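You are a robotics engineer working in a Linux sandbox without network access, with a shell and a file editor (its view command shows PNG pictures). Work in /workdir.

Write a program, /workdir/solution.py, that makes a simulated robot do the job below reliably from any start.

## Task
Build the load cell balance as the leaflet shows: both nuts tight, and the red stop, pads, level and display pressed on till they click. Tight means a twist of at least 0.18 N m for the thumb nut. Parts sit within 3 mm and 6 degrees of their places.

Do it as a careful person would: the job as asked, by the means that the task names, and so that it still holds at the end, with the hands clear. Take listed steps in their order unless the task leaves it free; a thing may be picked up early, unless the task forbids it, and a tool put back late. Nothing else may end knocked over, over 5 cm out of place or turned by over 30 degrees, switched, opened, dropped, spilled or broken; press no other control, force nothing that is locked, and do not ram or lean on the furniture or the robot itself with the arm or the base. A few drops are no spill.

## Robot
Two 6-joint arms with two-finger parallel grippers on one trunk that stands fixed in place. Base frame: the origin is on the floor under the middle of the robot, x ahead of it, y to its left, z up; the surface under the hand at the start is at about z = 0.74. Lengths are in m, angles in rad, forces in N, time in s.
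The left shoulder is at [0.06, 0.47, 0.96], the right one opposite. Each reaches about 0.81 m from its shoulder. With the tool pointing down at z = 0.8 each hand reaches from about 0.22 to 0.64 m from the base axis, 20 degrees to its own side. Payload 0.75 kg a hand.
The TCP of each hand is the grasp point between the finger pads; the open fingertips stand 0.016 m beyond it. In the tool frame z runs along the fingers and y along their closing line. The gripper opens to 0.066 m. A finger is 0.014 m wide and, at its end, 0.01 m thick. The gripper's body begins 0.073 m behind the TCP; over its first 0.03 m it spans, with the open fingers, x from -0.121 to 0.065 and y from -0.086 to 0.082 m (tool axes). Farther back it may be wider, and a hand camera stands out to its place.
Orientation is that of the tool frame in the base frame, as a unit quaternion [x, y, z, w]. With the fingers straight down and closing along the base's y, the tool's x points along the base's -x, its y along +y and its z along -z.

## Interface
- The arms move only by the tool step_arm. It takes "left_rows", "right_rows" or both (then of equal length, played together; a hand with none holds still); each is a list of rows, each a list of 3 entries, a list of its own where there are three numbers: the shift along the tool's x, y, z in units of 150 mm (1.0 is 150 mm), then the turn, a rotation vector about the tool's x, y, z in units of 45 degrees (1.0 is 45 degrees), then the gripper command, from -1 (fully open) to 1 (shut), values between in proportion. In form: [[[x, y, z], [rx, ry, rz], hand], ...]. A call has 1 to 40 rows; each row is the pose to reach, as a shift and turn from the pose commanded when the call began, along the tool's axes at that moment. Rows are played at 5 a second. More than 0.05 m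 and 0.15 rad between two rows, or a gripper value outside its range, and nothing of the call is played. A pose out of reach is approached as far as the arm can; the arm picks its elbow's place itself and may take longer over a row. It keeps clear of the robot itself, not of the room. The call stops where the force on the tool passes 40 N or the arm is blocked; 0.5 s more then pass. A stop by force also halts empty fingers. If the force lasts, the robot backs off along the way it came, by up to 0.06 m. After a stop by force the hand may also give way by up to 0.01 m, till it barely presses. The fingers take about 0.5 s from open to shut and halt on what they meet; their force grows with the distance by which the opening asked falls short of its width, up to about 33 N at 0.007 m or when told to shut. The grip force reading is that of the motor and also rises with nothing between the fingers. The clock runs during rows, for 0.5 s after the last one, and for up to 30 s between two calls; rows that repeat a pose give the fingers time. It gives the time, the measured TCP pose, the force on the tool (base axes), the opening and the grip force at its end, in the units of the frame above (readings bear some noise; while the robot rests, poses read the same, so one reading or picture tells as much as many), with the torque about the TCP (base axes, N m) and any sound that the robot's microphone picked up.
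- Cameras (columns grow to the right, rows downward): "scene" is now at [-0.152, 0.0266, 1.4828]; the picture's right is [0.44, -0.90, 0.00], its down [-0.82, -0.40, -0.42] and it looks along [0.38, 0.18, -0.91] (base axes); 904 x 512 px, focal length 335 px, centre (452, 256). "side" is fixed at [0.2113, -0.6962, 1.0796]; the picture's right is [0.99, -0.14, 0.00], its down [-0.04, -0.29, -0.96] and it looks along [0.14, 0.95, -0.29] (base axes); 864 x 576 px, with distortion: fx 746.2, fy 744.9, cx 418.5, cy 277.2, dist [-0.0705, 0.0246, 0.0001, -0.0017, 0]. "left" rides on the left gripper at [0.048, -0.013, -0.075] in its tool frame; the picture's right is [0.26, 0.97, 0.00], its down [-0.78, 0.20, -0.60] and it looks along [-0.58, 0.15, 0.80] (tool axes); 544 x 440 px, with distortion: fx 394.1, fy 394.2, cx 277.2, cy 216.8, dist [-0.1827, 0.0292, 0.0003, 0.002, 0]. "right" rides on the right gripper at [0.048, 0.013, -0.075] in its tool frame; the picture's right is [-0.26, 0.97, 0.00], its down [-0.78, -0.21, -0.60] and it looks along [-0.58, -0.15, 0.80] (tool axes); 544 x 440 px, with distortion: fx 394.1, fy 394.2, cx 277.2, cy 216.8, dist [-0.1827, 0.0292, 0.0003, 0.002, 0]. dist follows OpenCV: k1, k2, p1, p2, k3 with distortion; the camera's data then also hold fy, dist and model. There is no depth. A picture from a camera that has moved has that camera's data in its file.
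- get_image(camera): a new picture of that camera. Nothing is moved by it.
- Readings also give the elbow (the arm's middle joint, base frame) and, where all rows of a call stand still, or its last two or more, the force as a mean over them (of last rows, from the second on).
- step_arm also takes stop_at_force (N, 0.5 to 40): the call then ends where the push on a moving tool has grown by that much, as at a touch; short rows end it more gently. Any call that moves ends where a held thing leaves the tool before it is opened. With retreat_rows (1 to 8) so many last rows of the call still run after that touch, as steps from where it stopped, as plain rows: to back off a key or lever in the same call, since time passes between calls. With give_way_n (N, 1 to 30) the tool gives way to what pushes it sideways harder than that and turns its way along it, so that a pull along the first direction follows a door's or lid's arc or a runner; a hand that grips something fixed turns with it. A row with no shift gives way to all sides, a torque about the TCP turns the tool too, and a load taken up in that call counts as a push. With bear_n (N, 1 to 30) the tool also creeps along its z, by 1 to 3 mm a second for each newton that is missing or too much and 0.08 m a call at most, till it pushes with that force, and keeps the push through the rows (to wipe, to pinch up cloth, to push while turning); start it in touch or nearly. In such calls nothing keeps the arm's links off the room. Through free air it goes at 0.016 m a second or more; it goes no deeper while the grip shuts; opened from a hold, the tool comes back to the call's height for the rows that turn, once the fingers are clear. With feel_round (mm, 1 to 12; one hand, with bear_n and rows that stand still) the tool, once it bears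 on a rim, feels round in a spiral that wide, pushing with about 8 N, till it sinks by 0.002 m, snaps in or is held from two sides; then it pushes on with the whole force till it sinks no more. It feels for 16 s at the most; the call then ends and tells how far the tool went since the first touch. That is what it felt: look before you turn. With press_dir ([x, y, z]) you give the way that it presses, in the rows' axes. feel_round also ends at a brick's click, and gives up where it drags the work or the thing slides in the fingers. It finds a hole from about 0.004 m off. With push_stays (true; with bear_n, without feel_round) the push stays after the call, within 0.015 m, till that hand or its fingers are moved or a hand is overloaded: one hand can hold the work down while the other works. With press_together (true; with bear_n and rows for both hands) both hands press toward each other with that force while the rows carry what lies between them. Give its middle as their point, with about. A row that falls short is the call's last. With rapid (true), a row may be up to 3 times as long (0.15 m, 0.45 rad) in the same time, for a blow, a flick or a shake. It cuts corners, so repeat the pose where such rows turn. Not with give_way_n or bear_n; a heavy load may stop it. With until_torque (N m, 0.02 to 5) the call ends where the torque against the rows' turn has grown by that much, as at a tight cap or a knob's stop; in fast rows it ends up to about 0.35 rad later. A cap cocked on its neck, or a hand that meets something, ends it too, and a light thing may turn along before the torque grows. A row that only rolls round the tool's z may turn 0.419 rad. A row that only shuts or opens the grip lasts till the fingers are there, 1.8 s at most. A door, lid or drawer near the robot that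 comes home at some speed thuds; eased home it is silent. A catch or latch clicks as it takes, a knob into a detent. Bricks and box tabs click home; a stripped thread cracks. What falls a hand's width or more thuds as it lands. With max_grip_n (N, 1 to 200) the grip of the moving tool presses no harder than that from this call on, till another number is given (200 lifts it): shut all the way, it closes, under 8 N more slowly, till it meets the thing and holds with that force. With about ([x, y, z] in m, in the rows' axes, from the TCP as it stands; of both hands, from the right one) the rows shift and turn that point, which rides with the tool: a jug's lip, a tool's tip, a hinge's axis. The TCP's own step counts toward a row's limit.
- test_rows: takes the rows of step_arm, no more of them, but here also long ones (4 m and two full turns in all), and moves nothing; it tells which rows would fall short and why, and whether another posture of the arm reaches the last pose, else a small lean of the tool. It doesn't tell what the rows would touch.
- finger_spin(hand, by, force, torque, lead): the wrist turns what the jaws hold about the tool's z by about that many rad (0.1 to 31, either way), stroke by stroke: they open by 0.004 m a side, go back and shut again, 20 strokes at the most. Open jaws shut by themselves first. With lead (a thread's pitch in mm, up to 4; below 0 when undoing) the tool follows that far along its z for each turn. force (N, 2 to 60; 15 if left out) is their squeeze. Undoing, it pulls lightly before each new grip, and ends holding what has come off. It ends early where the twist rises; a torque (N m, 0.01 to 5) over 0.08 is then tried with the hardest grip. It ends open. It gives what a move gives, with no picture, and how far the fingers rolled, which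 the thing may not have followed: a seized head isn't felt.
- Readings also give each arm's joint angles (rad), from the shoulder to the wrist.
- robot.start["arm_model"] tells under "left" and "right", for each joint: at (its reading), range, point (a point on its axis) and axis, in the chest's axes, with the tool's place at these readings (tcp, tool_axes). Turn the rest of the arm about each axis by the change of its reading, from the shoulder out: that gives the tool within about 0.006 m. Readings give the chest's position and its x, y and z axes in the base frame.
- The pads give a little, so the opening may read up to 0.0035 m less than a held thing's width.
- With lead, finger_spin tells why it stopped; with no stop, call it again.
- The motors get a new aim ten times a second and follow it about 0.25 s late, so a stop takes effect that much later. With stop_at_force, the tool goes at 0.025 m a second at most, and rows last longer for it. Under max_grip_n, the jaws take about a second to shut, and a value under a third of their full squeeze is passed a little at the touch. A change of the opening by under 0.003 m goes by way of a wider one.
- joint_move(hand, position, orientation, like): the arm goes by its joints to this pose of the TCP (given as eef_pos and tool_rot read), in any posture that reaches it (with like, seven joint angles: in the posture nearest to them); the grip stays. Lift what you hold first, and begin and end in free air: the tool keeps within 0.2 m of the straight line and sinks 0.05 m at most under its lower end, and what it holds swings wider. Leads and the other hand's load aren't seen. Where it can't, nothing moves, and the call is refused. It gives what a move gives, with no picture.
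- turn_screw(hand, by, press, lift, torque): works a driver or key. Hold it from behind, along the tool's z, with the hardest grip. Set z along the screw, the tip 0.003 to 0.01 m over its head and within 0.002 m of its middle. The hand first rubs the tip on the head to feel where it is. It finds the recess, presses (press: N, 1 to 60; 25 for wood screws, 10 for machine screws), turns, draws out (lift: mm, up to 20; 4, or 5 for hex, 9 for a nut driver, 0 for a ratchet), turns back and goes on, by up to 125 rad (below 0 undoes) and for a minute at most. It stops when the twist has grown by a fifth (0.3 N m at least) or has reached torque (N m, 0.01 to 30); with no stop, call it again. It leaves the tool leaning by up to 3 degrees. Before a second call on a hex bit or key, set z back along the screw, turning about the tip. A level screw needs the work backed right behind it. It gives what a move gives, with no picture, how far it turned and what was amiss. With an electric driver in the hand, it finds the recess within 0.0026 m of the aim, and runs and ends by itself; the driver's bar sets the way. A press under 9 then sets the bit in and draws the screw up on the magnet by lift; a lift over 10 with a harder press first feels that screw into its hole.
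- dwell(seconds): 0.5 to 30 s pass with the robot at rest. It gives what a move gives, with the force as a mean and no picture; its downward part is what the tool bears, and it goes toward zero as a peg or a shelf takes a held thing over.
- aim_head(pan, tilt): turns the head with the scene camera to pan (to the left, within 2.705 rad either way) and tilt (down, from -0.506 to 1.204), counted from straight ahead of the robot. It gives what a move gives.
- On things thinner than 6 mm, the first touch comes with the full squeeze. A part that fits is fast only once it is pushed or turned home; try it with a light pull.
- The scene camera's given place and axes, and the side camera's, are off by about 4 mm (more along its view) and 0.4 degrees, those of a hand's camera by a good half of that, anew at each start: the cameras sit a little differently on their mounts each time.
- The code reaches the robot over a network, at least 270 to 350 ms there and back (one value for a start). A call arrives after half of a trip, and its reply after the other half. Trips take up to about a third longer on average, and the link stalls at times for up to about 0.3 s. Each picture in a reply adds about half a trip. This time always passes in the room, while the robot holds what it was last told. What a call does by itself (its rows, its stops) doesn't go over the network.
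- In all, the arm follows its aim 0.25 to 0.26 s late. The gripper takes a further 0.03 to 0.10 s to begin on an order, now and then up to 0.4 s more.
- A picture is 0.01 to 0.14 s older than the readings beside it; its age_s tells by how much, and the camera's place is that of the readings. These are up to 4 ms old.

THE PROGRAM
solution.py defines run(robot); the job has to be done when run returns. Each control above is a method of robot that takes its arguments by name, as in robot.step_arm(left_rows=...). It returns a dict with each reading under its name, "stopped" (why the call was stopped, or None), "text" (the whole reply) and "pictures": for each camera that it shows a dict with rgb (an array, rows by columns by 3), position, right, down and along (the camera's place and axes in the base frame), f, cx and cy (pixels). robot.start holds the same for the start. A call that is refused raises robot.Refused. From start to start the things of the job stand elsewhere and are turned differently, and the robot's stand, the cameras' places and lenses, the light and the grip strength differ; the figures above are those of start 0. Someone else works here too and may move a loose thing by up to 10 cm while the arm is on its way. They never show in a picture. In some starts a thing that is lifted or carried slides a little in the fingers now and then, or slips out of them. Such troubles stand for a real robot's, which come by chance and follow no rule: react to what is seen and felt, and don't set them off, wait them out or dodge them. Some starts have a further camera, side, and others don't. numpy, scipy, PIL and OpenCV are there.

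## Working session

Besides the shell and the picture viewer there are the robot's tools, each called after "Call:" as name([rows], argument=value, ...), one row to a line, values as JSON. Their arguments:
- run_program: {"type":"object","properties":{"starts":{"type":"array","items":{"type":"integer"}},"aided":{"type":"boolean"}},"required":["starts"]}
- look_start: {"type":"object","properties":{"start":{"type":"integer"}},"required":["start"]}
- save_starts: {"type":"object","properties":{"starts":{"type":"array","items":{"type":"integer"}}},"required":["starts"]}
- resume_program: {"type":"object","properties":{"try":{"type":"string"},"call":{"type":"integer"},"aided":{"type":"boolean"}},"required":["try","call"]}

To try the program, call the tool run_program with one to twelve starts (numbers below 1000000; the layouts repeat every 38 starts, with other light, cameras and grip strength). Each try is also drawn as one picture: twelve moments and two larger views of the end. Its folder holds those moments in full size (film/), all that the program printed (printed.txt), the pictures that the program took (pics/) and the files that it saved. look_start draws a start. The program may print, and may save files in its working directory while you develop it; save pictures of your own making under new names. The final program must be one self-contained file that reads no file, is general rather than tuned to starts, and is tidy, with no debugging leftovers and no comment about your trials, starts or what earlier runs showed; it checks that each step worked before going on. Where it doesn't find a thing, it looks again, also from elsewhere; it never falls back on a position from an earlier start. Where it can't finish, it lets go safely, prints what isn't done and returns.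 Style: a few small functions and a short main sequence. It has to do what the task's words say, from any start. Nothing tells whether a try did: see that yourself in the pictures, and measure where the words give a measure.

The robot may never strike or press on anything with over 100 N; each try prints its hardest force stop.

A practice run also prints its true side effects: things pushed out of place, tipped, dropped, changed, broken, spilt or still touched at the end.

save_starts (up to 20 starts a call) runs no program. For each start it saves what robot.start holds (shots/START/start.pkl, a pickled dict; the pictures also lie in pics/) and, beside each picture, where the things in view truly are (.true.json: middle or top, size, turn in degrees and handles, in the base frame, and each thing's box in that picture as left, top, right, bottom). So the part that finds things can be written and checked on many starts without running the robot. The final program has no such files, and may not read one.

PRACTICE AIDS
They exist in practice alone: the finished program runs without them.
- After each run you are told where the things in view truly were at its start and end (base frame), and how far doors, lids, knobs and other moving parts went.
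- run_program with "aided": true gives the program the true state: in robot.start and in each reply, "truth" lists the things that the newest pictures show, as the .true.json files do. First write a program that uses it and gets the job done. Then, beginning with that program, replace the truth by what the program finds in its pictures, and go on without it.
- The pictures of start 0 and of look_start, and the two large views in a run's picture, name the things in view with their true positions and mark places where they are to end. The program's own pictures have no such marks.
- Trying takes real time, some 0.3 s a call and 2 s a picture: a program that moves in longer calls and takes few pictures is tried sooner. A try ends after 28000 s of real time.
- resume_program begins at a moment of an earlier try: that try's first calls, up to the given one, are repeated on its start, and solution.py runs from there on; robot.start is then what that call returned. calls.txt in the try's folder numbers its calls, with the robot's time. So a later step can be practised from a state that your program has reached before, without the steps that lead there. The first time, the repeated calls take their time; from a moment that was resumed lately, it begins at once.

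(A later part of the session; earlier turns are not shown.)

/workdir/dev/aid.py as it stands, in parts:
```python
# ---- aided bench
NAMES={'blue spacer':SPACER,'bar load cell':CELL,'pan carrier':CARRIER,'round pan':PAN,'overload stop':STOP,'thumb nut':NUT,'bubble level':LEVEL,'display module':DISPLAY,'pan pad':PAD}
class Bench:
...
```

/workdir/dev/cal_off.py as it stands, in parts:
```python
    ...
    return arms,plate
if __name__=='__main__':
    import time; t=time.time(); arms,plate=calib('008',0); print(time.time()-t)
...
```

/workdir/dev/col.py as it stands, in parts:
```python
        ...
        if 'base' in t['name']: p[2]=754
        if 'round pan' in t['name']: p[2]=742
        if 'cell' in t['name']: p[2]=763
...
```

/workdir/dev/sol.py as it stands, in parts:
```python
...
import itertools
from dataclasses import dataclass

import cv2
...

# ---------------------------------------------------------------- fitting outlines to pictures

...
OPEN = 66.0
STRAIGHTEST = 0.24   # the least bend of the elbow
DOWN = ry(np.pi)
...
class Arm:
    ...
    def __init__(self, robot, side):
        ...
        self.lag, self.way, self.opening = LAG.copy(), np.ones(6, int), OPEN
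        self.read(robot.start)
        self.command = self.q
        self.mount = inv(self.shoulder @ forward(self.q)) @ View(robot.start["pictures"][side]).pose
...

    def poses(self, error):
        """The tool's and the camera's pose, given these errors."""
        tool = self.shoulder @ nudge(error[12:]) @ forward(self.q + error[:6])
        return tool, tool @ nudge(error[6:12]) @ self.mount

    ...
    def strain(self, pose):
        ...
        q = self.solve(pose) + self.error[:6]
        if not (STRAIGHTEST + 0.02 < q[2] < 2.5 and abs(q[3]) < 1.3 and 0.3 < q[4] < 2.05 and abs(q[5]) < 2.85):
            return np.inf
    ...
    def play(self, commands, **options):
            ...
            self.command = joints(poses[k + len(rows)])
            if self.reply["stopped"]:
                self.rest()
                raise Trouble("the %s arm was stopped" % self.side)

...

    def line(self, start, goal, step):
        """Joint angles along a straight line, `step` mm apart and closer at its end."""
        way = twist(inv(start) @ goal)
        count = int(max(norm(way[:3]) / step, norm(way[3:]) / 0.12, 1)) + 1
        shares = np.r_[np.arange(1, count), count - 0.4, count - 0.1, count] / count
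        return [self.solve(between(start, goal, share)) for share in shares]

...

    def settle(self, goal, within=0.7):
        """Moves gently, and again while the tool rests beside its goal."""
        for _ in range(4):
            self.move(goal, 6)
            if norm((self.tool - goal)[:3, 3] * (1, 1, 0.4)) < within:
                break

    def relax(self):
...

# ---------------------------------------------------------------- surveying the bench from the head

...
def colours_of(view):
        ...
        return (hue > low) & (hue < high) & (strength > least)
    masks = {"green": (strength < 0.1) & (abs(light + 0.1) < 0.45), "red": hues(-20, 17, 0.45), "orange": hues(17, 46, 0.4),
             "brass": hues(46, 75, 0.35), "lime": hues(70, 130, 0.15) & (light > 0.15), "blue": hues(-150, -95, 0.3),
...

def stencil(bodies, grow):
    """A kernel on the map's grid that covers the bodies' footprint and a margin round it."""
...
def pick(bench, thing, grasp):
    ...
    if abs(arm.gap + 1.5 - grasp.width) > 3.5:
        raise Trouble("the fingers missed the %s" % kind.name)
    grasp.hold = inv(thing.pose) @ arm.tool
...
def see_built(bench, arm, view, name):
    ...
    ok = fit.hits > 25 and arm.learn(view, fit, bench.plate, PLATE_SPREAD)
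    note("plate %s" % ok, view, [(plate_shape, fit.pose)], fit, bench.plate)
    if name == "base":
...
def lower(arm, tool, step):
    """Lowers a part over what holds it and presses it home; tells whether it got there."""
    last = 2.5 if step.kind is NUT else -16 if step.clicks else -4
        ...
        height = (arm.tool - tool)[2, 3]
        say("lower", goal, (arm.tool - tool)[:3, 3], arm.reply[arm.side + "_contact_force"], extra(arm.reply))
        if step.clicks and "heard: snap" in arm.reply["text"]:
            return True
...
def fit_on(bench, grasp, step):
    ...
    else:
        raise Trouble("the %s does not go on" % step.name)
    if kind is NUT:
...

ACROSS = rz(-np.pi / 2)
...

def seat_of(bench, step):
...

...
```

View /tmp/m.png

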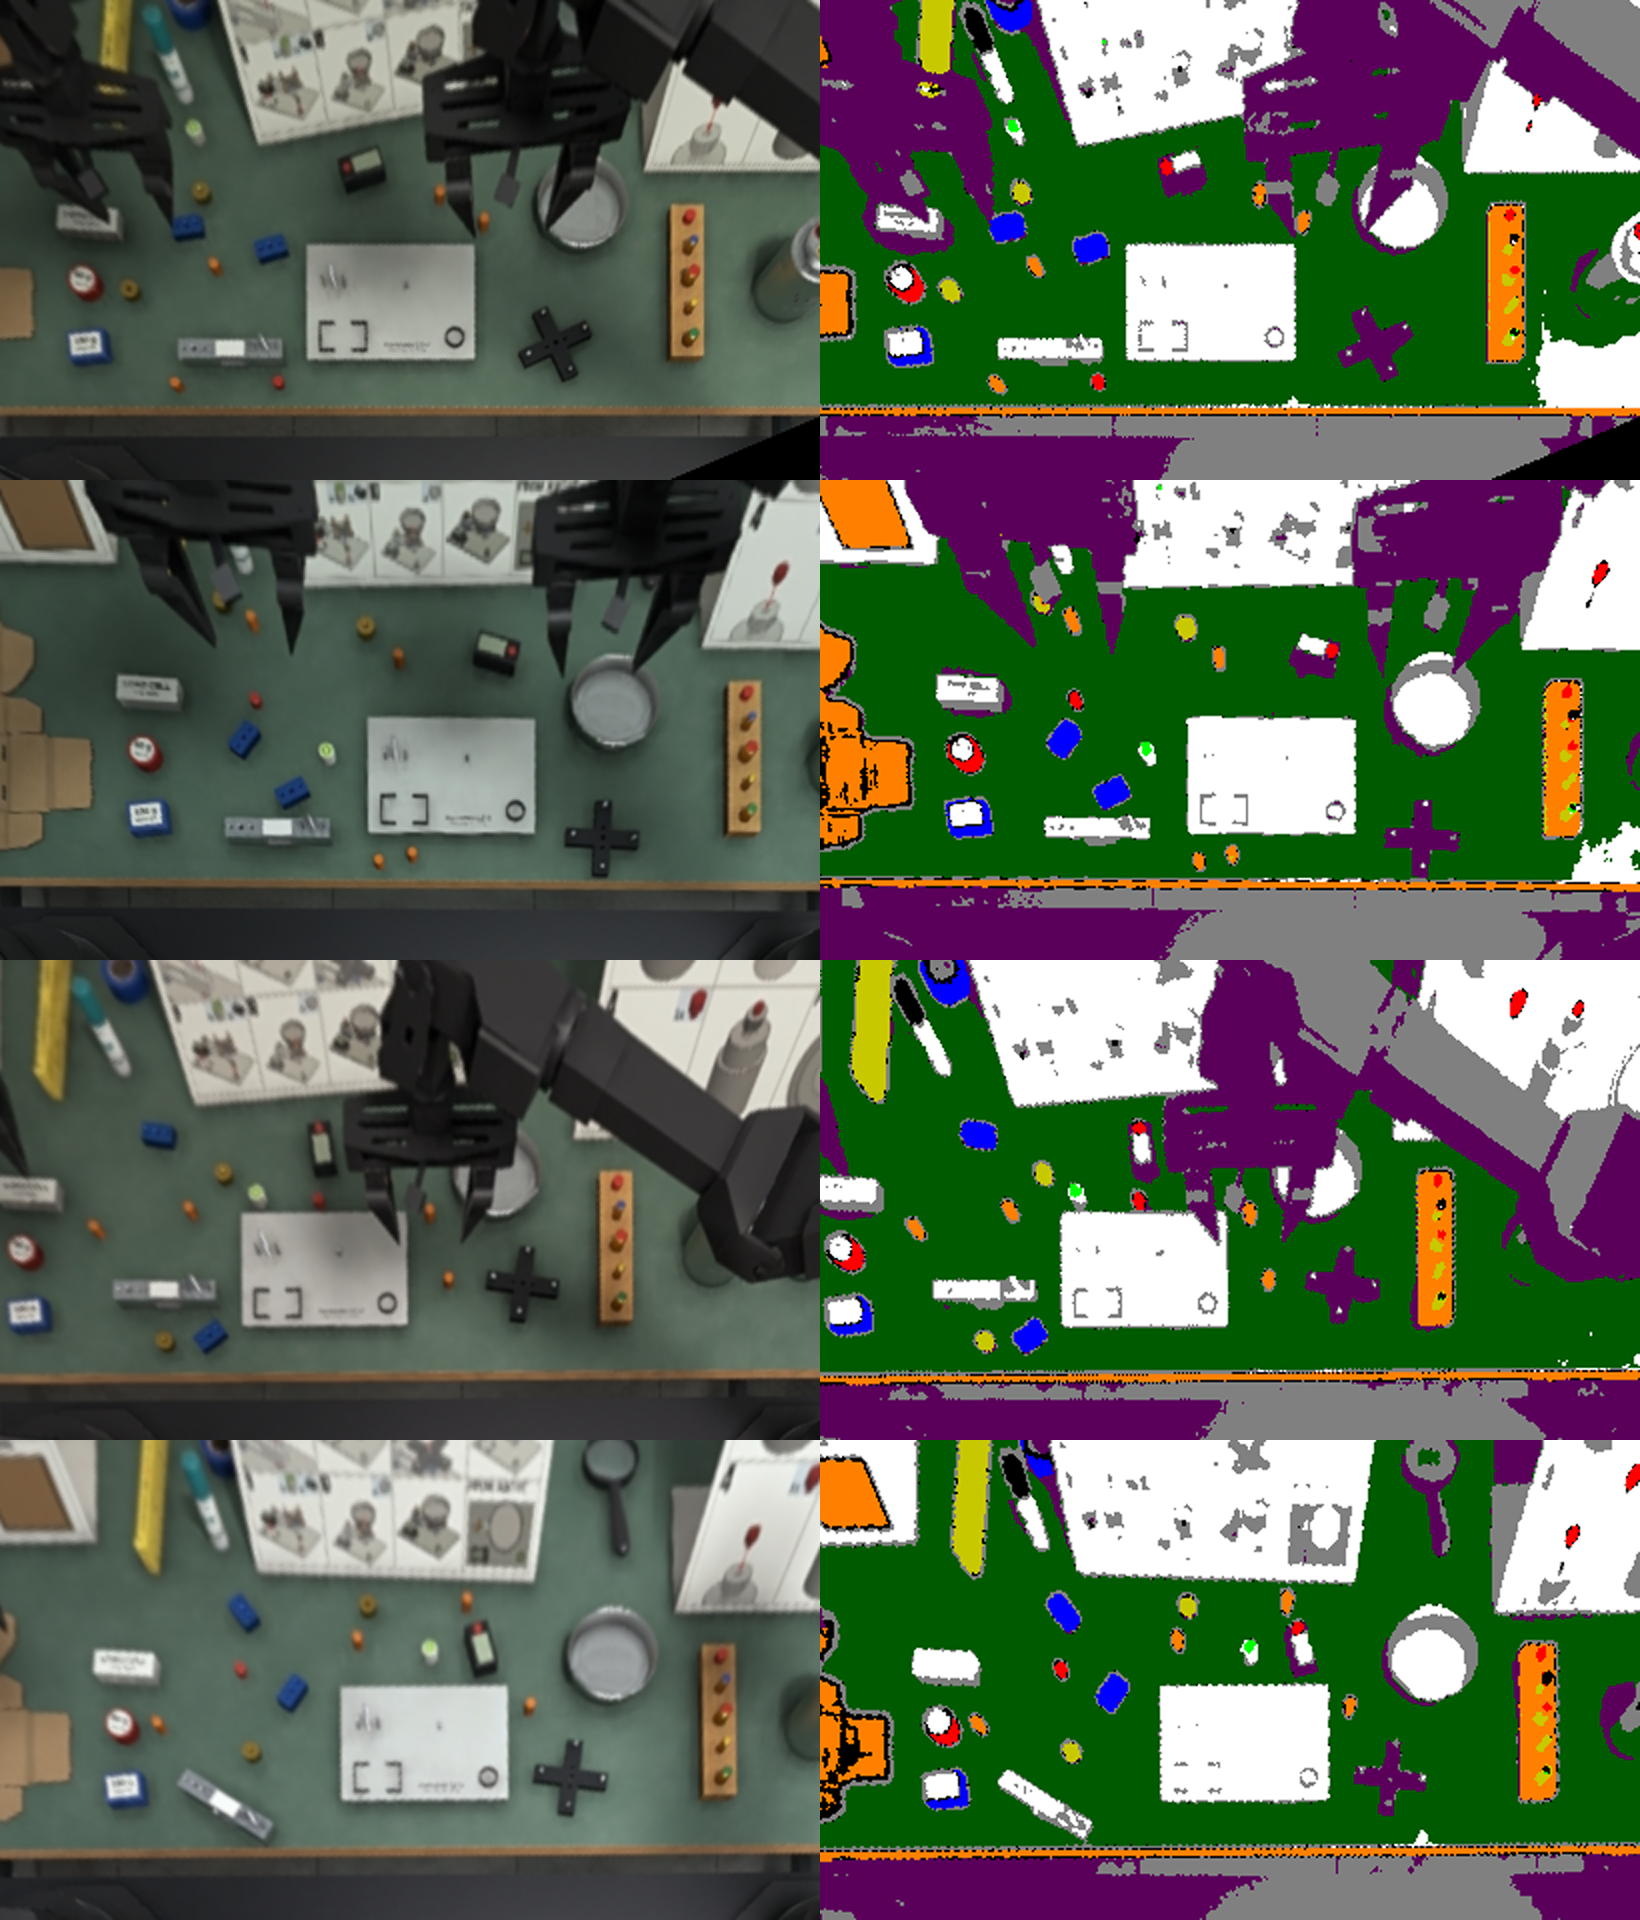

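```bash
cd /workdir; rm src/e_calib.py src/f_plan.py; cat > src/e_plan.py <<'E'

# ---------------------------------------------------------------- planning

CELL_SIZE, MAP_CORNER, MAP_SHAPE = 3.0, np.array([150, -560]), (410, 240)
PINCH = np.array([1.5, 0, 10])   # the point between the pads that is set on a grip
LEANS = np.radians([0, 5, 10, 15, 20, 25, 30, 35, 40, -8, -16])
RETAKE = 2.5                     # the cost of setting a part down and taking it anew


def cells(points):
    """Column and row on the map of the bench."""
    return np.clip(np.round((np.asarray(points)[..., :2] - MAP_CORNER) / CELL_SIZE).astype(np.int32), 0,
                   np.array(MAP_SHAPE[::-1]) - 1)


def widen(image, mm):
    return cv2.dilate(image, cv2.getStructuringElement(cv2.MORPH_ELLIPSE, (2 * round(mm / CELL_SIZE) + 1,) * 2))


def overlap(heights, points):
    """How deep the points reach into what stands on the bench."""
    column, row = cells(points).T
    return (heights[row, column] - points[:, 2]).max()


@dataclass
class Grasp:
    arm: Arm
    hold: np.ndarray   # the tool's pose in the part's frame
    width: float
    lean: float
    skew: float = 0    # of the fingers to the part's sides, before they shut

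    @property
    def opening(self):
        return min(OPEN, (self.width + 14 * abs(np.sin(self.skew))) / np.cos(self.skew) + 14)


def grasps(arms, kind):
    for arm, (place, width), lean in itertools.product(arms, kind.grips, LEANS):
        rise = 7.5 * abs(np.sin(lean)) + 6 * (np.cos(lean) - 1)
        pinch = PINCH * (kind is not NUT, 1, 1)
        yield Grasp(arm, place @ at(z=rise) @ ry(-lean) @ DOWN @ at(*-pinch), width, lean)


class Room:
    """The room that the bench leaves a hand, apart from one thing that it is to handle."""

    def __init__(self, bench, thing=None):
        self.known = np.full(MAP_SHAPE, TABLE, np.float32)
        for body in sorted(bench.bodies(thing), key=lambda body: body[:, 2].max()):
            cv2.fillConvexPoly(self.known, cv2.convexHull(cells(body)), body[:, 2].max())
        self.close, self.clutter = widen(self.known, 4), widen(bench.clutter, 6)
        self.wide = np.maximum(widen(self.known, 12), self.clutter)

    def best(self, grasp, kind, pose, rise=20):
        """The cost of holding a part at a pose, and that pose turned the best way round."""
        points, best = hand_points(grasp.opening), (np.inf, None)
        margins = np.where(points[:, 2:] < -20, (0, 0, 6), 0)
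        for turn in range(kind.turns):
            turned = pose @ rz(2 * np.pi * turn / kind.turns + grasp.skew)
            tool = turned @ grasp.hold
            cost = grasp.arm.strain(tool)
            if cost < best[0]:
                hand = apply(tool, points) - margins
                cost += grasp.arm.strain(at(z=rise) @ tool) + np.clip(overlap(self.wide, hand) / 15, 0, 4)
                if cost < best[0] and overlap(self.close, hand) < 0:
                    best = cost, turned
        return best

    def free_spots(self, kind, near):
        """Poses on the bench, well apart and nearest first, at which a part can be set down."""
        radius = norm(kind.corners[:, :2], axis=1).max()
        taken = widen(np.maximum(self.known, self.clutter), radius + 18) > TABLE + 1
        points = np.argwhere(~taken)[:, ::-1] * CELL_SIZE + MAP_CORNER
        spots = []
        while len(points) and len(spots) < 8:
            spots.append(points[norm(points - near, axis=1).argmin()])
            points = points[norm(points - spots[-1], axis=1) > 60]
        return [at(*spot, TABLE) @ rz(turn * np.pi / 12) for spot in spots for turn in range(0, 24 // kind.turns, 2)]


class Plan:
    """How a part gets to its seat: in one go, or by way of a spot where it can be taken anew."""

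    def __init__(self, bench, thing, step):
        self.bench, self.thing, self.step, self.kind = bench, thing, step, thing.kind
        self.room, self.options = Room(bench, thing), list(grasps(bench.arms, thing.kind))
        self.puts = np.array([self.put(grasp)[0] for grasp in self.options])

    def put(self, grasp):
        cost, pose = self.room.best(grasp, self.kind, self.bench.seat(self.step), self.step.depth + 12)
        return cost + (150 if self.kind is NUT else 10) * grasp.lean ** 2, pose

    @cached_property
    def stages(self):
        """Spots for setting the part down, each with the cost of going on from there."""
        spots = self.room.free_spots(self.kind, self.bench.plate[:2, 3])
        if self.kind in (STOP, NUT, PAD) and "level" not in self.bench.built:
            spots.append(self.bench.plate @ at(-60, -28))
        useful = [(put, grasp) for put, grasp in zip(self.puts, self.options) if put < self.puts.min() + RETAKE]
        stages = [(RETAKE + min(put + self.room.best(grasp, self.kind, spot)[0] for put, grasp in useful), spot)
                  for spot in spots if useful]
        return sorted(stages, key=lambda stage: stage[0])

    def onward(self, grasp, bound=np.inf):
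        """The cost of going on with a grasp, the part's next pose, and whether that is its seat."""
        best = *self.put(grasp), True
        if min(best[0], bound) > self.puts.min() + RETAKE:
            for rest, spot in self.stages:
                if rest < min(best[0], bound):
                    cost, pose = self.room.best(grasp, self.kind, spot)
                    best = min(best, (rest + cost, pose, False), key=lambda option: option[0])
        return best

    def take(self):
        """The cost of the best way to take the part, and its grasp."""
        skews = (0, -0.3, 0.3, -0.55, 0.55) if self.kind in (SPACER, CELL, DISPLAY) else (0,)
        takes, best = [], (np.inf, None)
        for grasp, skew in itertools.product(self.options, skews):
            cost, pose = self.room.best(replace(grasp, skew=skew), self.kind, self.thing.pose)
            if pose is not None:
                takes.append((cost + 2.5 * grasp.lean ** 2 + 12 * abs(skew), grasp, skew, pose))
        for cost, grasp, skew, pose in sorted(takes, key=lambda take: take[0]):
            cost += self.onward(grasp, best[0] - cost)[0]
            if cost < best[0]:
                best = cost, replace(grasp, skew=skew, hold=inv(self.thing.pose) @ pose @ grasp.hold)
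        return best

E
cat > src/f_move.py <<'E'

# ---------------------------------------------------------------- getting about

PLATE_SPREAD = [0.3] * 3 + [0.0015] * 3


def routes(arm, goal):
    """Straight ways from the tool to a goal, with the wrist rolling evenly, early or late."""
    start = arm.tool
    first, last = arm.solve(start), arm.solve(goal)
    count = int(max(norm((goal - start)[:3, 3]) / 28, abs(last - first).max() / 0.12)) + 2
    for pace in (lambda s: s), (lambda s: 1 - (1 - s) ** 3), (lambda s: s ** 3):
        yield [frame(arm.poses(arm.error, first + np.r_[[s] * 5, pace(s)] * (last - first))[0][:3, :3],
                     (start + s * (goal - start))[:3, 3]) for s in np.linspace(0, 1, count)]


def travel(bench, arm, goal, floor=TABLE + 30):
    """Goes to a goal, lifting the hand and its load just clear of what lies between."""
    room, points = Room(bench, bench.held and bench.held[0]), hand_points(OPEN)
    if bench.held:
        thing, grasp = bench.held
        points = np.vstack([hand_points(grasp.width), apply(inv(grasp.hold), thing.kind.sole)])
    route = min(routes(arm, goal), key=lambda route: sum(max(0, overlap(room.wide, apply(pose, points)) - 30)
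                                                         for pose in route) / len(route))
    heights = np.maximum(np.minimum(room.wide, np.maximum(widen(room.known, 12), TABLE + 60)) + 14, floor)
    needs = [max(0, overlap(heights, apply(pose, points))) for pose in route]
    route = [at(z=min(max(needs[:k + 2]), max(needs[max(0, k - 1):]))) @ pose for k, pose in enumerate(route)]
    arm.parked = False
    arm.follow([*arm.line(arm.tool, route[0], 25, gently=False), *map(arm.solve, route[1:-1]), *arm.line(route[-1], goal, 25)])


def park(bench, arm):
    if not arm.parked:
        travel(bench, arm, at(*arm.shoulder[:3, 3] + (280, 0, 60)) @ DOWN, TABLE + 140)
        arm.parked = True


def call_up(bench, arm):
    """Makes room for one arm to work."""
    for other in bench.arms:
        if other is not arm:
            park(bench, other)


def view_from(bench, arm, target, back, side, height):
    """A picture with a target in its clear part, from a place on the way to the arm's shoulder."""
    way = target[:2] - arm.shoulder[:2, 3]
    ahead = at(*arm.shoulder[:2, 3], TABLE) @ rz(np.arctan2(way[1], way[0]))
    place = apply(ahead, (min(norm(way), 600) - back, side, height))
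    x, y, z = target - place
    call_up(bench, arm)
    travel(bench, arm, at(*place) @ rz(np.arctan2(y, x)) @ ry(0.42 - np.arctan2(np.hypot(x, y) + 48, 75 - z)) @ DOWN,
           TABLE + min(height, 140) - 25)
    return arm.look()


def calibrate(bench, arm):
    """Learns an arm's errors from pictures of its own fingers and of the base."""
    plate, fingers, plates = bench.plate, 0, 0
    for place in (70, 0, 190), (60, 100, 130), (180, 0, 130), (60, -100, 130), (70, 0, 110):
        view = view_from(bench, arm, plate[:3, 3], *place)
        fit = view.fit(plate_shape, plate, [25] * 3 + [0.1] * 3, 60, (0,) if plates else (-0.06, 0, 0.06))
        note("calib", view, [(plate_shape, fit.pose)], fit, plate)
        plates += fit.hits > 80 and arm.learn(view, fit, plate, PLATE_SPREAD)
        if fingers < 2:
            view.free[3:-3, 3:-3] = 1
            fit = view.fit(finger_shape(arm.gap), view.pose @ inv(nudge(arm.error[6:12]) @ arm.mount), MOUNT_SPREAD, 24)
            fingers += fit.share > 0.8 and arm.learn(view, fit, None, PLATE_SPREAD)
    say("calibrated", arm.side, plates, fingers, arm.error[:6] * 1000, arm.error[6:9], arm.error[12:15])
    if plates < 3 or not fingers:
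        raise Trouble("the %s hand cannot make out the base" % arm.side)
    arm.calibrated = True

E
python3 - <<'E'
p='src/a_geom.py'; s=open(p).read()
s=s.replace("from dataclasses import dataclass\n","from collections import Counter\nfrom dataclasses import dataclass, replace\nfrom functools import cached_property, lru_cache\n")
open(p,'w').write(s)

p='src/c_parts.py'; s=open(p).read()
s=s.replace('''        return np.vstack(self.bodies)
''','''        return np.vstack(self.bodies)

    @cached_property
    def sole(self):
        """Points all over its underside."""
        feet = [body[body[:, 2] == 0] for body in self.bodies]
        return np.unique([(a + share * (b - a)).round() for foot in feet for a, b in itertools.combinations(foot, 2)
                          for share in np.linspace(0, 1, int(norm(b - a) / 15) + 2)], axis=0)
''')
s=s.replace("def hand_points(gap):","@lru_cache\ndef hand_points(gap):")
open(p,'w').write(s)

p='src/d_arm.py'; s=open(p).read()
s=s.replace("STRAIGHTEST = 0.24","STRAIGHTEST = 0.2 ").replace("STRAIGHTEST + 0.02 < q[2]","STRAIGHTEST + 0.13 < q[2]")
s=s.replace('''    def poses(self, error):
        """The tool's and the camera's pose, given these errors."""
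        tool = self.shoulder @ nudge(error[12:]) @ forward(self.q + error[:6])
''','''    def poses(self, error, q=None):
        """The tool's and the camera's pose, given these errors."""
        tool = self.shoulder @ nudge(error[12:]) @ forward((self.q if q is None else q) + error[:6])
''')
s=s.replace('''        self.read(robot.start)
''','''        self.parked = self.calibrated = False
        self.read(robot.start)
''')
s=s.replace('''    def line(self, start, goal, step):
        """Joint angles along a straight line, `step` mm apart and closer at its end."""
        way = twist(inv(start) @ goal)
        count = int(max(norm(way[:3]) / step, norm(way[3:]) / 0.12, 1)) + 1
        shares = np.r_[np.arange(1, count), count - 0.4, count - 0.1, count] / count
''','''    def line(self, start, goal, step, gently=True):
        """Joint angles along a straight line, `step` mm apart and, if gently, closer at its end."""
        way = twist(inv(start) @ goal)
        count = int(max(norm(way[:3]) / step, norm(way[3:]) / 0.12, gently)) + 1
        shares = np.r_[np.arange(1, count), [count - 0.4, count - 0.1] * gently, count] / count
''')
s=s.replace('''raise Trouble("the %s arm was stopped" % self.side)''','''raise Trouble("the %s arm was %s" % (self.side, stopped.split(";")[0]))''').replace('''            if self.reply["stopped"]:
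                self.rest()''','''            if stopped := self.reply["stopped"]:
                self.rest()''')
open(p,'w').write(s)

p='src/g_survey.py'; s=open(p).read()
i=s.index('    masks = {"green"'); j=s.index("def stencil")
s=s[:i]+'''    green = (strength < 0.085) & (abs(light + 0.1) < 0.8)
    masks = {"red": hues(-20, 17, 0.45), "orange": hues(17, 46, 0.4), "brass": hues(46, 75, 0.35),
             "lime": hues(70, 130, 0.15) & (light > 0.15), "blue": hues(-150, -95, 0.3), "grey": strength < 0.33,
             "black": (light < -0.4) & (strength < 0.4), "white": (light > 0.25) & (red < 0.3) & (yellow > -0.3)}
    return {"green": green * view.free, **{name: (mask & ~green) * view.free for name, mask in masks.items()}}


'''+s[j:]
s=s.replace("surveying the bench from the head","surveying the bench")
s+='''

def find_base(view):
    colours = colours_of(view)
    fits = [view.fit(plate_shape, pose @ at(z=PLATE_TOP) @ rz(turn), [8, 8, 0.1, 0.001, 0.001, 0.1])
            for score, pose in matches(view, colours, BASE, colours["green"])[:1] if score > 0.4 for turn in (0, np.pi)]
    if not fits:
        raise Trouble("the base is not to be seen")

    def darkness(fit):
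        return -sample(view.image, view.project(apply(fit.pose, prism(BRACKET_RIMS, 0, 4, DARK, np.zeros(3))[:, :3]))[None]).mean()
    pose = max(fits, key=darkness).pose
    return at(*pose[:2, 3], TABLE + PLATE_TOP) @ rz(yaw_of(pose))


def find_parts(bench, view, kinds):
    """The loose parts of these kinds that may show in a picture, with their scores."""
    for thing in bench.built.values():
        for body in thing.bodies:
            view.hide(body, 1)
    colours, unknown = colours_of(view), view.free.copy()
    view.hide(apply(bench.plate, PLATE_BODIES[0]), 1)
    ground = np.maximum.reduce([colours["green"], colours["white"] * (1 - view.free), 1 - unknown])
    colours.update({name: colours[name] * view.free for name in ("white", "grey")})
    for kind in kinds:
        for score, pose in matches(view, colours, kind, ground):
            sightline = (view.pose - pose)[:3, 3]
            raised = at(*sightline * PLATE_TOP / sightline[2]) @ pose
            on_base = overlap(bench.outline, raised[None, :3, 3]) >= 0
            doubts = sum(norm((pose - miss.pose)[:2, 3]) < 20 for miss in bench.misses if miss.kind is kind)
            yield score * 0.6 ** doubts, Thing(kind, raised if on_base else pose)


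def find_clutter(bench, view):
    """How high the things that are no part of the job can be at the most."""
    for body in bench.bodies():
        view.hide(body, 2)
    green = colours_of(view)["green"]
    other = cv2.morphologyEx(view.free - green, cv2.MORPH_OPEN, np.ones((2, 2)))
    solid = np.cumprod([from_above(view, other, TABLE + z) > 0.5 for z in range(4, 240, 12)], 0)
    off_bench = np.cumsum(from_above(view, green, TABLE) > 0.5, 1) < 3
    return (TABLE + np.where(off_bench, 2, 12 * solid.sum(0))).astype(np.float32)


class Bench:
    """What is known of the bench, and the arms that work at it."""

    def __init__(self, robot):
        self.robot, self.arms = robot, [Arm(robot, "left"), Arm(robot, "right")]
        self.plate, self.clutter = None, np.full(MAP_SHAPE, TABLE, np.float32)
        self.loose, self.built = [], {}
        self.held = None    # a loose thing and its grasp
        self.misses = []    # things that were not where they seemed to be

    def bodies(self, but=None):
        things = [thing for thing in [*self.loose, *self.built.values()] if thing is not but]
        base = [] if self.plate is None else [apply(self.plate, body) for body in PLATE_BODIES]
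        return base + [body for thing in things for body in thing.bodies]

    def seat(self, step):
        return (self.plate if step.host == "base" else self.built[step.host].pose) @ step.place

    def head_picture(self, pan):
        for arm in self.arms:
            park(self, arm)
        self.robot.aim_head(pan=pan, tilt=0.9)
        return self.robot.get_image(camera="scene")["pictures"]["scene"]

    def views(self, picture):
        """The view from the head, then views from the hands."""
        yield View(picture)
        for arm, (x, y) in itertools.product(self.arms, [(100, 60), (-40, 60), (60, 330)]):
            if arm.calibrated:
                yield view_from(self, arm, self.plate[:3, 3] + (x, arm.sign * y, 0), 130, 0, 230)

    def survey(self, pan, needed):
        """Finds the parts that are still to be mounted, looking on till one of the needed kind shows."""
        picture, found = self.head_picture(pan), []
        if self.plate is None:
            self.plate = find_base(View(picture))
        counts = Counter(step.kind for step in STEPS if step.name not in self.built)
        for view in self.views(picture):
            found += find_parts(self, view, counts)
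            if any(score > 0.35 and thing.kind is needed for score, thing in found):
                break
        self.loose = []
        for score, thing in sorted(found, key=lambda match: -match[0]):
            if counts[thing.kind] and all(norm((thing.pose - other.pose)[:2, 3]) > 20 for other in self.loose):
                counts[thing.kind] -= 1
                self.loose.append(thing)
                say("found", thing.kind.name, round(score, 2), thing.pose[:3, 3].round(), round(np.degrees(yaw_of(thing.pose))))
        self.clutter = find_clutter(self, View(picture))

'''
s=s.replace("on_base = overlap(bench.outline, raised[None, :3, 3]) >= 0","on_base = (abs((inv(bench.plate) @ raised)[:2, 3]) < PLATE_BODIES[0].max(0)[:2]).all()")
open(p,'w').write(s)
E
cat > src/h_hand.py <<'E'

# ---------------------------------------------------------------- looking closely

LOOSE_SPREAD = [25, 25, 1.2, 0.003, 0.003, 0.3]
HELD_SPREADS = ([1.5, 0.7, 1.0, 0.02, 0.02, 0.02], 12), ([5, 1.5, 5, 0.08, 0.2, 0.05], 45)
BUILT_SPREAD = [1.3, 1.3, 0.6, 0.004, 0.004, 0.025]


def quality(fit):
    return fit.share * fit.hits


def sight(bench, arm, thing, roughly):
    """Corrects the pose of a loose part by a picture from the hand; tells whether it changed much."""
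    view, kind = arm.look(), thing.kind
    turns = (-0.2, 0, 0.2) if roughly and kind.turns < 24 else (0,)
    guises = [rz(2 * np.pi * k / kind.guises / kind.turns) for k in range(kind.guises if roughly else 1)]
    fit = max((view.fit(kind.shape, thing.pose @ guise, LOOSE_SPREAD, 60 if roughly else 15, turns) for guise in guises),
              key=quality)
    note("sight", view, kind, fit, thing.pose)
    if fit.share < 0.55:
        bench.misses.append(thing)
        raise Trouble("the %s is not where it seemed to be" % kind.name)
    change = twist(inv(thing.pose) @ fit.pose)
    thing.pose = at(*fit.pose[:3, 3]) @ rz(yaw_of(fit.pose))
    return norm(change[:2]) > 10 or abs(change[5]) > 0.15


def see_held(view, thing, grasp):
    """Corrects how a part lies in the fingers, and marks what it covers."""
    tool, kind = grasp.arm.tool, thing.kind
    pose, pinch = tool @ inv(grasp.hold), tool @ at(*PINCH)
    tight, wide = (max((view.fit(kind.shape, pose @ rz(turn), spread, span, axes=pinch) for turn in {0, grasp.skew}), key=quality)
                   for spread, span in HELD_SPREADS)
    fit = wide if quality(wide) > 1.3 * quality(tight) else tight
    note("held" if fit is tight else "held wide", view, kind, fit, pose)
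    if fit.share < 0.45:
        raise Trouble("the %s is not to be seen in the fingers" % kind.name)
    thing.pose, grasp.hold, grasp.skew = fit.pose, inv(fit.pose) @ tool, 0
    for body in thing.bodies:
        view.hide(body)


def see_base(bench, arm, view):
    """Corrects the arm's errors by what shows of the base."""
    free = view.free.copy()
    for thing in bench.built.values():
        for body in thing.bodies:
            view.hide(body)
    fit = max((view.fit(plate_shape, bench.plate, [3, 3, 1.5, 0.005, 0.005, 0.02], span) for span in (0, 18)), key=quality)
    learnt = fit.hits > 15 and arm.learn(view, fit, bench.plate, PLATE_SPREAD)
    note("plate %s" % learnt, view, BASE, fit, bench.plate)
    view.free = free


def see_built(bench, view, name):
    """Corrects the pose of a part of the balance; tells whether it shows where it should."""
    thing, names = bench.built[name], list(bench.built)
    for later in names[names.index(name) + 1:]:
        for body in bench.built[later].bodies:
            view.hide(body)
    fit = max((view.fit(thing.kind.shape, thing.pose, BUILT_SPREAD, span) for span in (0, 18)), key=quality)
    note("built", view, thing.kind, fit, thing.pose)
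    shows = fit.share > 0.5 and fit.hits > 14
    if shows:
        thing.pose = fit.pose
    return shows


# ---------------------------------------------------------------- handling parts

def approach(bench, thing, grasp):
    """Goes to a loose part by sight; tells whether it lies as the grasp expects."""
    arm, back = grasp.arm, 40 + 0.6 * np.ptp(thing.kind.corners[:, 0])
    call_up(bench, arm)
    arm.opening = OPEN
    travel(bench, arm, thing.pose @ grasp.hold @ at(0.4 * back - 18, 0, -back))
    if sight(bench, arm, thing, True):
        return False
    arm.opening = grasp.opening
    arm.move(thing.pose @ grasp.hold @ at(z=-26), 20)
    return not sight(bench, arm, thing, False)


def pick(bench, thing, grasp):
    arm, tool = grasp.arm, thing.pose @ grasp.hold
    arm.settle(tool @ at(z=-24), 2.5, skip=True)
    arm.move(tool, 6, free=False)
    if (arm.tool - tool)[2, 3] > 5:
        raise Trouble("something is in the way beside the %s" % thing.kind.name)
    arm.settle(tool, 0.8 if thing.kind is NUT else 2, skip=True)
    arm.grip(0)
    say("grip", arm.gap, grasp.width, twist(inv(tool) @ arm.tool)[:3])
    if not max(1, grasp.width - 4) < arm.gap < grasp.opening - 10 + 10 * abs(grasp.skew):
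        raise Trouble("the fingers missed the %s" % thing.kind.name)
    grasp.hold, bench.held = inv(thing.pose) @ arm.tool, (thing, grasp)
    arm.move(at(z=22) @ arm.tool, 8)
    see_held(arm.look(), thing, grasp)


def let_go(bench, rise=32):
    (_, grasp), bench.held = bench.held, None
    arm = grasp.arm
    arm.relax()
    arm.grip(grasp.opening - 2)
    arm.move(at(z=rise) @ arm.tool, 10)


def set_down(bench, spot):
    thing, grasp = bench.held
    arm = grasp.arm
    travel(bench, arm, at(z=20) @ spot @ grasp.hold)
    arm.move(at(z=-4) @ spot @ grasp.hold, 3, free=False)
    thing.pose = spot
    let_go(bench)


def line_up(bench, step, place, rise, offset=(0, 0)):
    """Brings the held part over its seat by sight; gives the tool's pose with the part seated."""
    thing, grasp = bench.held
    arm = grasp.arm
    view = arm.look()
    see_held(view, thing, grasp)
    see_base(bench, arm, view)
    if step.host != "base":
        see_built(bench, view, step.host)
    tool = at(*offset) @ bench.seat(step) @ place @ grasp.hold
    if overlap(Room(bench, thing).known, apply(tool, hand_points(grasp.width))) > 1:
        raise Trouble("the %s has slid in the fingers" % step.kind.name)
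    arm.settle(at(z=step.depth + rise) @ tool, 0.6 if rise < 4 else 3)
    say("lined", twist(inv(at(z=step.depth + rise) @ tool) @ arm.tool)[:3], arm.q[2])
    return tool


def lower(arm, tool, step):
    """Lowers a part over what holds it and presses it home; tells whether it got there."""
    first, last = step.depth - 4.5, 1.5 if step.kind is NUT else -16 if step.clicks else -4
    for goal in np.linspace(first, last, int((first - last) / (3 if step.clicks else 7)) + 2):
        arm.move(at(z=goal) @ tool, 3, free=False)
        height = (arm.tool - tool)[2, 3]
        say("lower", goal, (arm.tool - tool)[:3, 3], arm.reply[arm.side + "_contact_force"], extra(arm.reply))
        if step.clicks and "heard: snap" in arm.reply["text"]:
            return True
        if height > max(goal + (6 if step.clicks else 3), step.depth - 0.8 if step.kind is NUT else 2.8):
            return False
    return not step.clicks


def regrip(arm, angle, height):
    """Opens the fingers round a nut, rolls the wrist back and shuts them again at this height."""
    arm.relax()
    arm.grip(36)
    arm.roll(angle, 0.41)
    if abs(arm.tool[2, 3] - height) > 1.5:
        arm.move(at(z=height - arm.tool[2, 3]) @ arm.tool, 2)
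        arm.relax()
    arm.grip(0)
    if abs(arm.gap - 24.5) > 3:
        raise Trouble("the thumb nut has come off its stud")


def screw(grasp, tool):
    """Runs a nut down its stud stroke by stroke, then tightens it till the fingers slip."""
    arm, turned = grasp.arm, 0
    middle, reach = (0, 2.6) if abs(grasp.lean) < 0.05 else (np.clip(arm.q[5], -1.4, 1.4), 1.2)
    arm.roll(middle - reach, 0.3)
    while turned < 70:
        snug = not arm.roll(middle + reach, 0.3, until_torque=0.15)
        turned += arm.q[5] - (middle - reach)
        say("stroke", turned, (arm.tool - tool)[:3, 3], arm.reply[arm.side + "_torque"], arm.gap, snug)
        if snug:
            regrip(arm, middle - 0.7, tool[2, 3] - 0.5)
            twists = [arm.roll(middle + angle, 0.07) and arm.reply[arm.side + "_torque"][2] for angle in (0.1, 0.4, 0.7, 1)]
            say("tight", twists, arm.command[5] - arm.q[5], (arm.tool - tool)[:3, 3], extra(arm.reply))
            if np.mean(twists[1:]) >= TIGHT:
                return
        regrip(arm, middle - reach, tool[2, 3] + max(0, 4 - turned / (2 * np.pi)))
    raise Trouble("the thumb nut does not get tight")


def fit_on(bench, step, pose):
    """Sets the held part on its seat, turned as the pose has it."""
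    thing, grasp = bench.held
    arm, place = grasp.arm, inv(bench.seat(step)) @ pose
    travel(bench, arm, at(z=step.depth + 10) @ pose @ grasp.hold @ at(z=-30))
    line_up(bench, step, place, 10)
    for offset in (0, 0), (0, 0), (1.3, 0), (-1.3, 0), (0, 1.3), (0, -1.3):
        tool = line_up(bench, step, place, 2.5, offset)
        if lower(arm, tool, step):
            break
        arm.move(at(z=step.depth + 10) @ tool, 6)
    else:
        raise Trouble("the %s does not go on" % step.name)
    if step.kind is NUT:
        screw(grasp, tool)
    thing.pose = bench.seat(step) @ place
    let_go(bench)
    bench.built[step.name] = thing
    bench.loose.remove(thing)
    for each in bench.arms:
        each.allow_for(bench.plate, 2 if step.kind is NUT else 0.4)


def confirm(bench, arm, name):
    """Checks by sight that a part sits on its seat."""
    for side in None, 0, 70, -70:
        view = arm.look() if side is None else view_from(bench, arm, bench.built[name].pose[:3, 3], 60, side, 170)
        see_base(bench, arm, view)
        if see_built(bench, view, name):
            return
    del bench.built[name]
    raise Trouble("the %s is not to be seen on its seat" % name)

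E
python3 - <<'E'
p='src/d_arm.py'; s=open(p).read()
s=s.replace('''    def settle(self, goal, within=0.7):
        """Moves gently, and again while the tool rests beside its goal."""
        for _ in range(4):
            self.move(goal, 6)
            if norm((self.tool - goal)[:3, 3] * (1, 1, 0.4)) < within:
                break
''','''    def settle(self, goal, within):
        """Moves gently, again and again, while the tool rests beside its goal."""
        for _ in range(4):
            if norm((self.tool - goal)[:3, 3] * (1, 1, 0.4)) > within:
                self.move(goal, 6)
''')
open(p,'w').write(s)
p='src/h_hand.py'; s=open(p).read().replace(", skip=True","")
open(p,'w').write(s)
p='src/f_move.py'; s=open(p).read().replace('note("calib", view, [(plate_shape, fit.pose)], fit','note("calib", view, BASE, fit')
open(p,'w').write(s)
p='src/i_job.py'; s=open(p).read()
s=s[:s.index("def seat_of")]+'''def mount(bench, step):
    """Takes the handiest part of the step's kind to its seat."""
    for _ in range(6):
        plans = [Plan(bench, thing, step) for thing in bench.loose if thing.kind is step.kind]
        if not plans:
            raise Trouble("no %s is to be seen" % step.kind.name)
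        (_, grasp), plan = min(((plan.take(), plan) for plan in plans), key=lambda option: option[0][0])
        if grasp is None:
            raise Trouble("neither hand can reach the %s" % step.kind.name)
        say(step.name, grasp.arm.side, round(np.degrees(grasp.lean)), grasp.skew, plan.thing.pose[:2, 3].round())
        if approach(bench, plan.thing, grasp):
            pick(bench, plan.thing, grasp)
            _, pose, seated = plan.onward(grasp)
            if pose is None:
                raise Trouble("the %s cannot be set as it is held" % step.kind.name)
            if seated:
                fit_on(bench, step, pose)
                return confirm(bench, grasp.arm, step.name)
            say("staging", pose[:3, 3])
            set_down(bench, pose)
    raise Trouble("the %s cannot be brought to its seat" % step.kind.name)


def free_hands(bench):
    """Sets down what a hand still holds, and takes the hands up from the work."""
    for arm in bench.arms:
        if not arm.parked:
            if not (bench.held and arm.gap > 1):
                bench.held = None
                arm.grip(arm.gap + 12)
            arm.move(at(z=35) @ arm.tool, 8, free=False)
    if bench.held:
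        thing, grasp = bench.held
        room = Room(bench, thing)
        spots = [room.best(grasp, thing.kind, spot) for spot in room.free_spots(thing.kind, bench.plate[:2, 3])]
        set_down(bench, min(spots, key=lambda option: option[0])[1])


def insist(bench, step):
    """Does a step, looking over the bench anew after each trouble."""
    for attempt in range(6):
        try:
            if attempt or bench.plate is None:
                free_hands(bench) if attempt else None
                bench.survey(0.2 + 0.15 * (attempt // 2) * (-1) ** attempt, step.kind)
            for arm in bench.arms:
                if not arm.calibrated:
                    calibrate(bench, arm)
            mount(bench, step)
            return True
        except Trouble as trouble:
            print("%s: %s" % (step.name, trouble))
    return False


def run(robot):
    bench = Bench(robot)
    for arm in bench.arms:
        arm.rest()
    for step in STEPS:
        if not insist(bench, step):
            break
    free_hands(bench)
    for arm in bench.arms:
        park(bench, arm)
    left = [step.name for step in STEPS if step.name not in bench.built]
    print("Not done: " + ", ".join(left) if left else "The balance is built.")
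'''
s=s.replace("ACROSS = rz","TIGHT = 0.18   # N m\nACROSS = rz")
open(p,'w').write(s)
E
cat > dev/dbg.py <<'E'

# ---- development helpers
import pickle, os, time as _t
np.set_printoptions(precision=2,suppress=True,linewidth=200)
cv2.setNumThreads(1)
LOGF=[None]; NOTES=[]; KINDS={k.name:k for k in (STOP,SPACER,CELL,NUT,CARRIER,PAD,LEVEL,DISPLAY,PAN,BASE)}; B=[None]
_print=print
def log(*a):
    if LOGF[0] is None: LOGF[0]=open('log.txt','w')
    _print(*a,file=LOGF[0],flush=True)
def now(): return max(a.reply['time'] for a in B[0].arms)
def print(*a): _print('%.0f'%now(),*a); log('!!',*a)
def say(tag,*a): log(' ',tag,*[np.round(x,2) if isinstance(x,(np.ndarray,float)) else x for x in a])
def note(tag,view,kind,fit,prior):
    d=twist(inv(prior)@fit.pose); log('  [%d] %s %.2f %d'%(len(NOTES),tag,fit.share,fit.hits),d[:3].round(1),(d[3:]*1000).round())
    pickle.dump(dict(tag=tag,kind=kind.name,fit=fit.pose,prior=prior,share=fit.share,hits=fit.hits,pose=view.pose,focal=view.focal,centre=view.centre,dist=view.dist,tools=[a.tool for a in B[0].arms],
        jpg=cv2.imencode('.jpg',view.image.round().astype(np.uint8),[cv2.IMWRITE_JPEG_QUALITY,97,cv2.IMWRITE_JPEG_SAMPLING_FACTOR,cv2.IMWRITE_JPEG_SAMPLING_FACTOR_444])[1],free=cv2.imencode('.png',view.free.astype(np.uint8))[1]),open('notes.pkl','ab')); NOTES.append(tag)
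def extra(r): return [l for l in r['text'].split('\n') if not l.startswith(('left_','right_','chest','head','time','left joints','right joints'))]
def truth(robot,name,cam='scene',src=None):
    th=src if src is not None else robot.get_image(camera=cam)['truth']
    return [t for t in th if name in t['name']]
def keep(b,name):
    d=dict(arms=[{k:v for k,v in a.__dict__.items() if k not in('robot','reply')} for a in b.arms],plate=b.plate,clutter=b.clutter,loose=[(t.kind.name,t.pose) for t in b.loose],built={k:(t.kind.name,t.pose) for k,t in b.built.items()})
    pickle.dump(d,open('%s.pkl'%name,'wb')); log('kept',name,'t=%.1f'%now(),'cpu %.0f'%_t.process_time())
FROM=None
_init=Bench.__init__
def _new(b,robot):
    B[0]=b
    if FROM is None or robot.start['time']<1: return _init(b,robot)
    d=pickle.load(open('/workdir/runs/'+FROM+'.pkl','rb')); b.robot=robot; b.arms=[]; b.held=None; b.misses=[]
    for s in d['arms']:
        a=Arm.__new__(Arm); a.calibrated=True; a.parked=False; a.__dict__.update(s); a.robot=robot; a.read(robot.start); a.rest=(lambda a=a: a.__dict__.pop('rest')); b.arms.append(a)
    b.plate,b.clutter=d['plate'],d['clutter']; b.loose=[Thing(KINDS[k],p) for k,p in d['loose']]; b.built={n:Thing(KINDS[k],p) for n,(k,p) in d['built'].items()}
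    if b.clutter.shape!=MAP_SHAPE: b.clutter=np.full(MAP_SHAPE,TABLE,np.float32)
Bench.__init__=_new
_insist=insist; UNTIL=None
def insist(b,step):
    if step.name in b.built: return True
    ok=_insist(b,step); keep(b,step.name); return ok and step.name!=UNTIL
E
cat > dev/build.sh <<'E'
#!/bin/bash
# usage: build.sh [python lines to append]; build.sh final
cd /workdir; cat src/[a-z]_*.py > /tmp/all.py
if [ "$1" = final ]; then grep -vE '^\s*(say|note)\(' /tmp/all.py > solution.py; else (cat /tmp/all.py dev/dbg.py; echo "$1") > solution.py; fi
(cat /tmp/all.py; echo 'def say(*a): pass'; echo 'def note(*a): pass') > dev/sol.py; python3 -c "import ast;ast.parse(open('solution.py').read())"; wc -l solution.py
E
dev/build.sh
cat > dev/plan_off.py <<'E'
from viz import *
from truth import things
import time, types
NAMES={'blue spacer':SPACER,'bar load cell':CELL,'pan carrier':CARRIER,'round pan':PAN,'overload stop':STOP,'thumb nut':NUT,'bubble level':LEVEL,'display module':DISPLAY,'pan pad':PAD}
def tpose(t): return at(t['centre'][0]*1000,t['centre'][1]*1000,TABLE)@rz(np.radians(t['yaw']))
def fake(s):
    class R: start=None
    R.start=pickle.load(open(f'shots/{s}/start.pkl','rb')); T=things(s)
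    b=Bench(R); b.loose=[Thing(NAMES[t['name']],tpose(t)) for t in T if t['name'] in NAMES]
    b.plate=find_base(View(R.start['pictures']['scene']))
    B=[t for t in T if 'balance base' in t['name']]
    if B: print(' base err',(b.plate-tpose(B[0]))[:2,3].round(1),round(yaw_of(b.plate),3),end=' '); b.plate=at(*tpose(B[0])[:2,3],754)
    b.clutter[:,:int((b.plate[0,3]-135-150)/3)]+=2; b.clutter[:,int((b.plate[0,3]+230-150)/3):]+=2
    return b
if __name__=='__main__':
  for s in map(int,sys.argv[1:]):
    b=fake(s); t0=time.time(); out=[]
    for st in STEPS:
        o=st.name+':'; th=None
        for k in range(4):
            plans=[Plan(b,t,st) for t in b.loose if t.kind is st.kind]
            if not plans: o+='-'; break
            (c,g),plan=min(((p.take(),p) for p in plans),key=lambda o:o[0][0]); th=plan.thing
            if g is None: o+='FAIL'; break
            o+='%s%d%s'%(g.arm.side[0].upper(),round(np.degrees(g.lean)),'s%.1f'%g.skew if g.skew else '')
            g.hold=rz(-g.skew)@g.hold; g.skew=0
            c,to,seated=plan.onward(g)
            if seated: break
            o+='>'; th.pose=to
        if th: b.loose.remove(th)
        b.built[st.name]=Thing(st.kind,b.seat(st)); out.append(o)
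    print(s,b.plate[:2,3].round(),'%.0fs'%(time.time()-t0),' '.join(out).replace('first ','').replace('second ','').replace('pad ','p'),flush=True)
E
(dev/py dev/plan_off.py 0 1 2 3 4 5 7 12 > /tmp/p1 2>&1 &) ; dev/py dev/plan_off.py 13 16 18 20 22 26 36 21 > /tmp/p2 2>&1; sleep 5; cat /tmp/p1 /tmp/p2
```

```text
1243 solution.py
 base err [ 0.9 -7.1] 0.002 0 [365. 130.] 26s red stop:L0 spacer:L0 load cell:L0 nut:L0 spacer:L0 carrier:L10 nut:L0 p1:L0 p2:L0 p3:R0>L0 p4:R20 level:L0 display:L-8 pan:R0
 base err [-4.2 -4. ] 0.006 1 [415.  30.] 24s red stop:L5 spacer:L0 load cell:L0 nut:L0 spacer:L5 carrier:R5 nut:L5 p1:R10 p2:L15 p3:L0 p4:L0 level:L10 display:FAIL pan:R0
2 [413.  82.] 33s red stop:L0 spacer:L0 load cell:L0 nut:L0 spacer:L0 carrier:R15 nut:L0 p1:L5 p2:L5 p3:R15>L10 p4:R35>L10 level:L10 display:L25>L0 pan:R0
 base err [6.5 3. ] -0.003 3 [415. -20.] 37s red stop:L15 spacer:L0 load cell:L5 nut:L0 spacer:L20 carrier:R0 nut:R35>R0 p1:R0 p2:L25 p3:L10 p4:L10 level:L20 display:R40s-0.6>R5 pan:R0
 base err [ 8.3 -1.8] 0.002 4 [415. -20.] 27s red stop:L15 spacer:L0 load cell:L5 nut:L0 spacer:L20 carrier:R0 nut:L35>R0 p1:R10 p2:R15 p3:L10 p4:L15 level:L20 display:R25s0.3>R5 pan:R0
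 base err [-2.8  1.4] 0.008 5 [415.  30.] 37s red stop:L5 spacer:L0 load cell:L0 nut:L0 spacer:L5 carrier:R5 nut:L25>L5 p1:R0 p2:L15 p3:L0 p4:R40>L0 level:L40>R0 display:R20s-0.3>R-16 pan:R0
 base err [ 1.2 -0.5] 0.004 7 [415.  80.] 34s red stop:L0 spacer:L0 load cell:L0 nut:L0 spacer:L0 carrier:R15 nut:L25>L0 p1:L5 p2:L5 p3:L0 p4:L0 level:L5 display:L35s-0.3>L0 pan:R0
13 [414. 134.] 19s red stop:L10 spacer:L0 load cell:L0 nut:L0 spacer:L0 carrier:R0>L10 nut:L0 p1:L0 p2:L0 p3:L10 p4:L15 level:L0 display:L0 pan:R0
 base err [2.2 1.2] 0.005 16 [415. -20.] 40s red stop:L15 spacer:L0 load cell:L5 nut:L0 spacer:L20 carrier:R0 nut:L35>R0 p1:R15 p2:L25 p3:L10 p4:R30 level:L20 display:FAIL pan:R0
18 [408. 138.] 22s red stop:L0 spacer:L0 load cell:L0 nut:L0 spacer:FAIL carrier:L5 nut:L0 p1:L0 p2:L0 p3:L10 p4:L30>L0 level:L0 display:L20 pan:R0
 base err [-11.4   3.3] -0.007 20 [415.  80.] 23s red stop:L0 spacer:L0 load cell:L0 nut:L0 spacer:L15 carrier:R15 nut:L0 p1:L5 p2:L5 p3:L0 p4:L0 level:L0 display:R40s-0.3>L15 pan:R0
 base err [-5.6 10.3] 0.01 22 [465.  30.] 22s red stop:L20 spacer:L0 load cell:L5 nut:L0 spacer:L15 carrier:R15 nut:L15 p1:L25 p2:L20 p3:L5 p4:FAIL level:L20 display:FAIL pan:R0
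 base err [ 7.8 -5.6] -0.002 26 [465.  30.] 31s red stop:L15 spacer:L5 load cell:L5 nut:L15>L0 spacer:L20 carrier:R15 nut:R35>L15 p1:R10 p2:L20 p3:L10 p4:L25 level:L15 display:FAIL pan:R0
36 [420.  78.] 29s red stop:L0 spacer:L0 load cell:L0 nut:L0 spacer:L0 carrier:R25 nut:L0 p1:L5 p2:L15 p3:L15 p4:L30 level:L0 display:L15 pan:R0
 base err [1.5 0.5] 0.006 21 [465. -20.] 33s red stop:L30 spacer:L5 load cell:L15 nut:L0 spacer:L30 carrier:R5 nut:L20>R5 p1:R0 p2:R15 p3:L15 p4:L15 level:L25 display:R30>R-16 pan:R0
```

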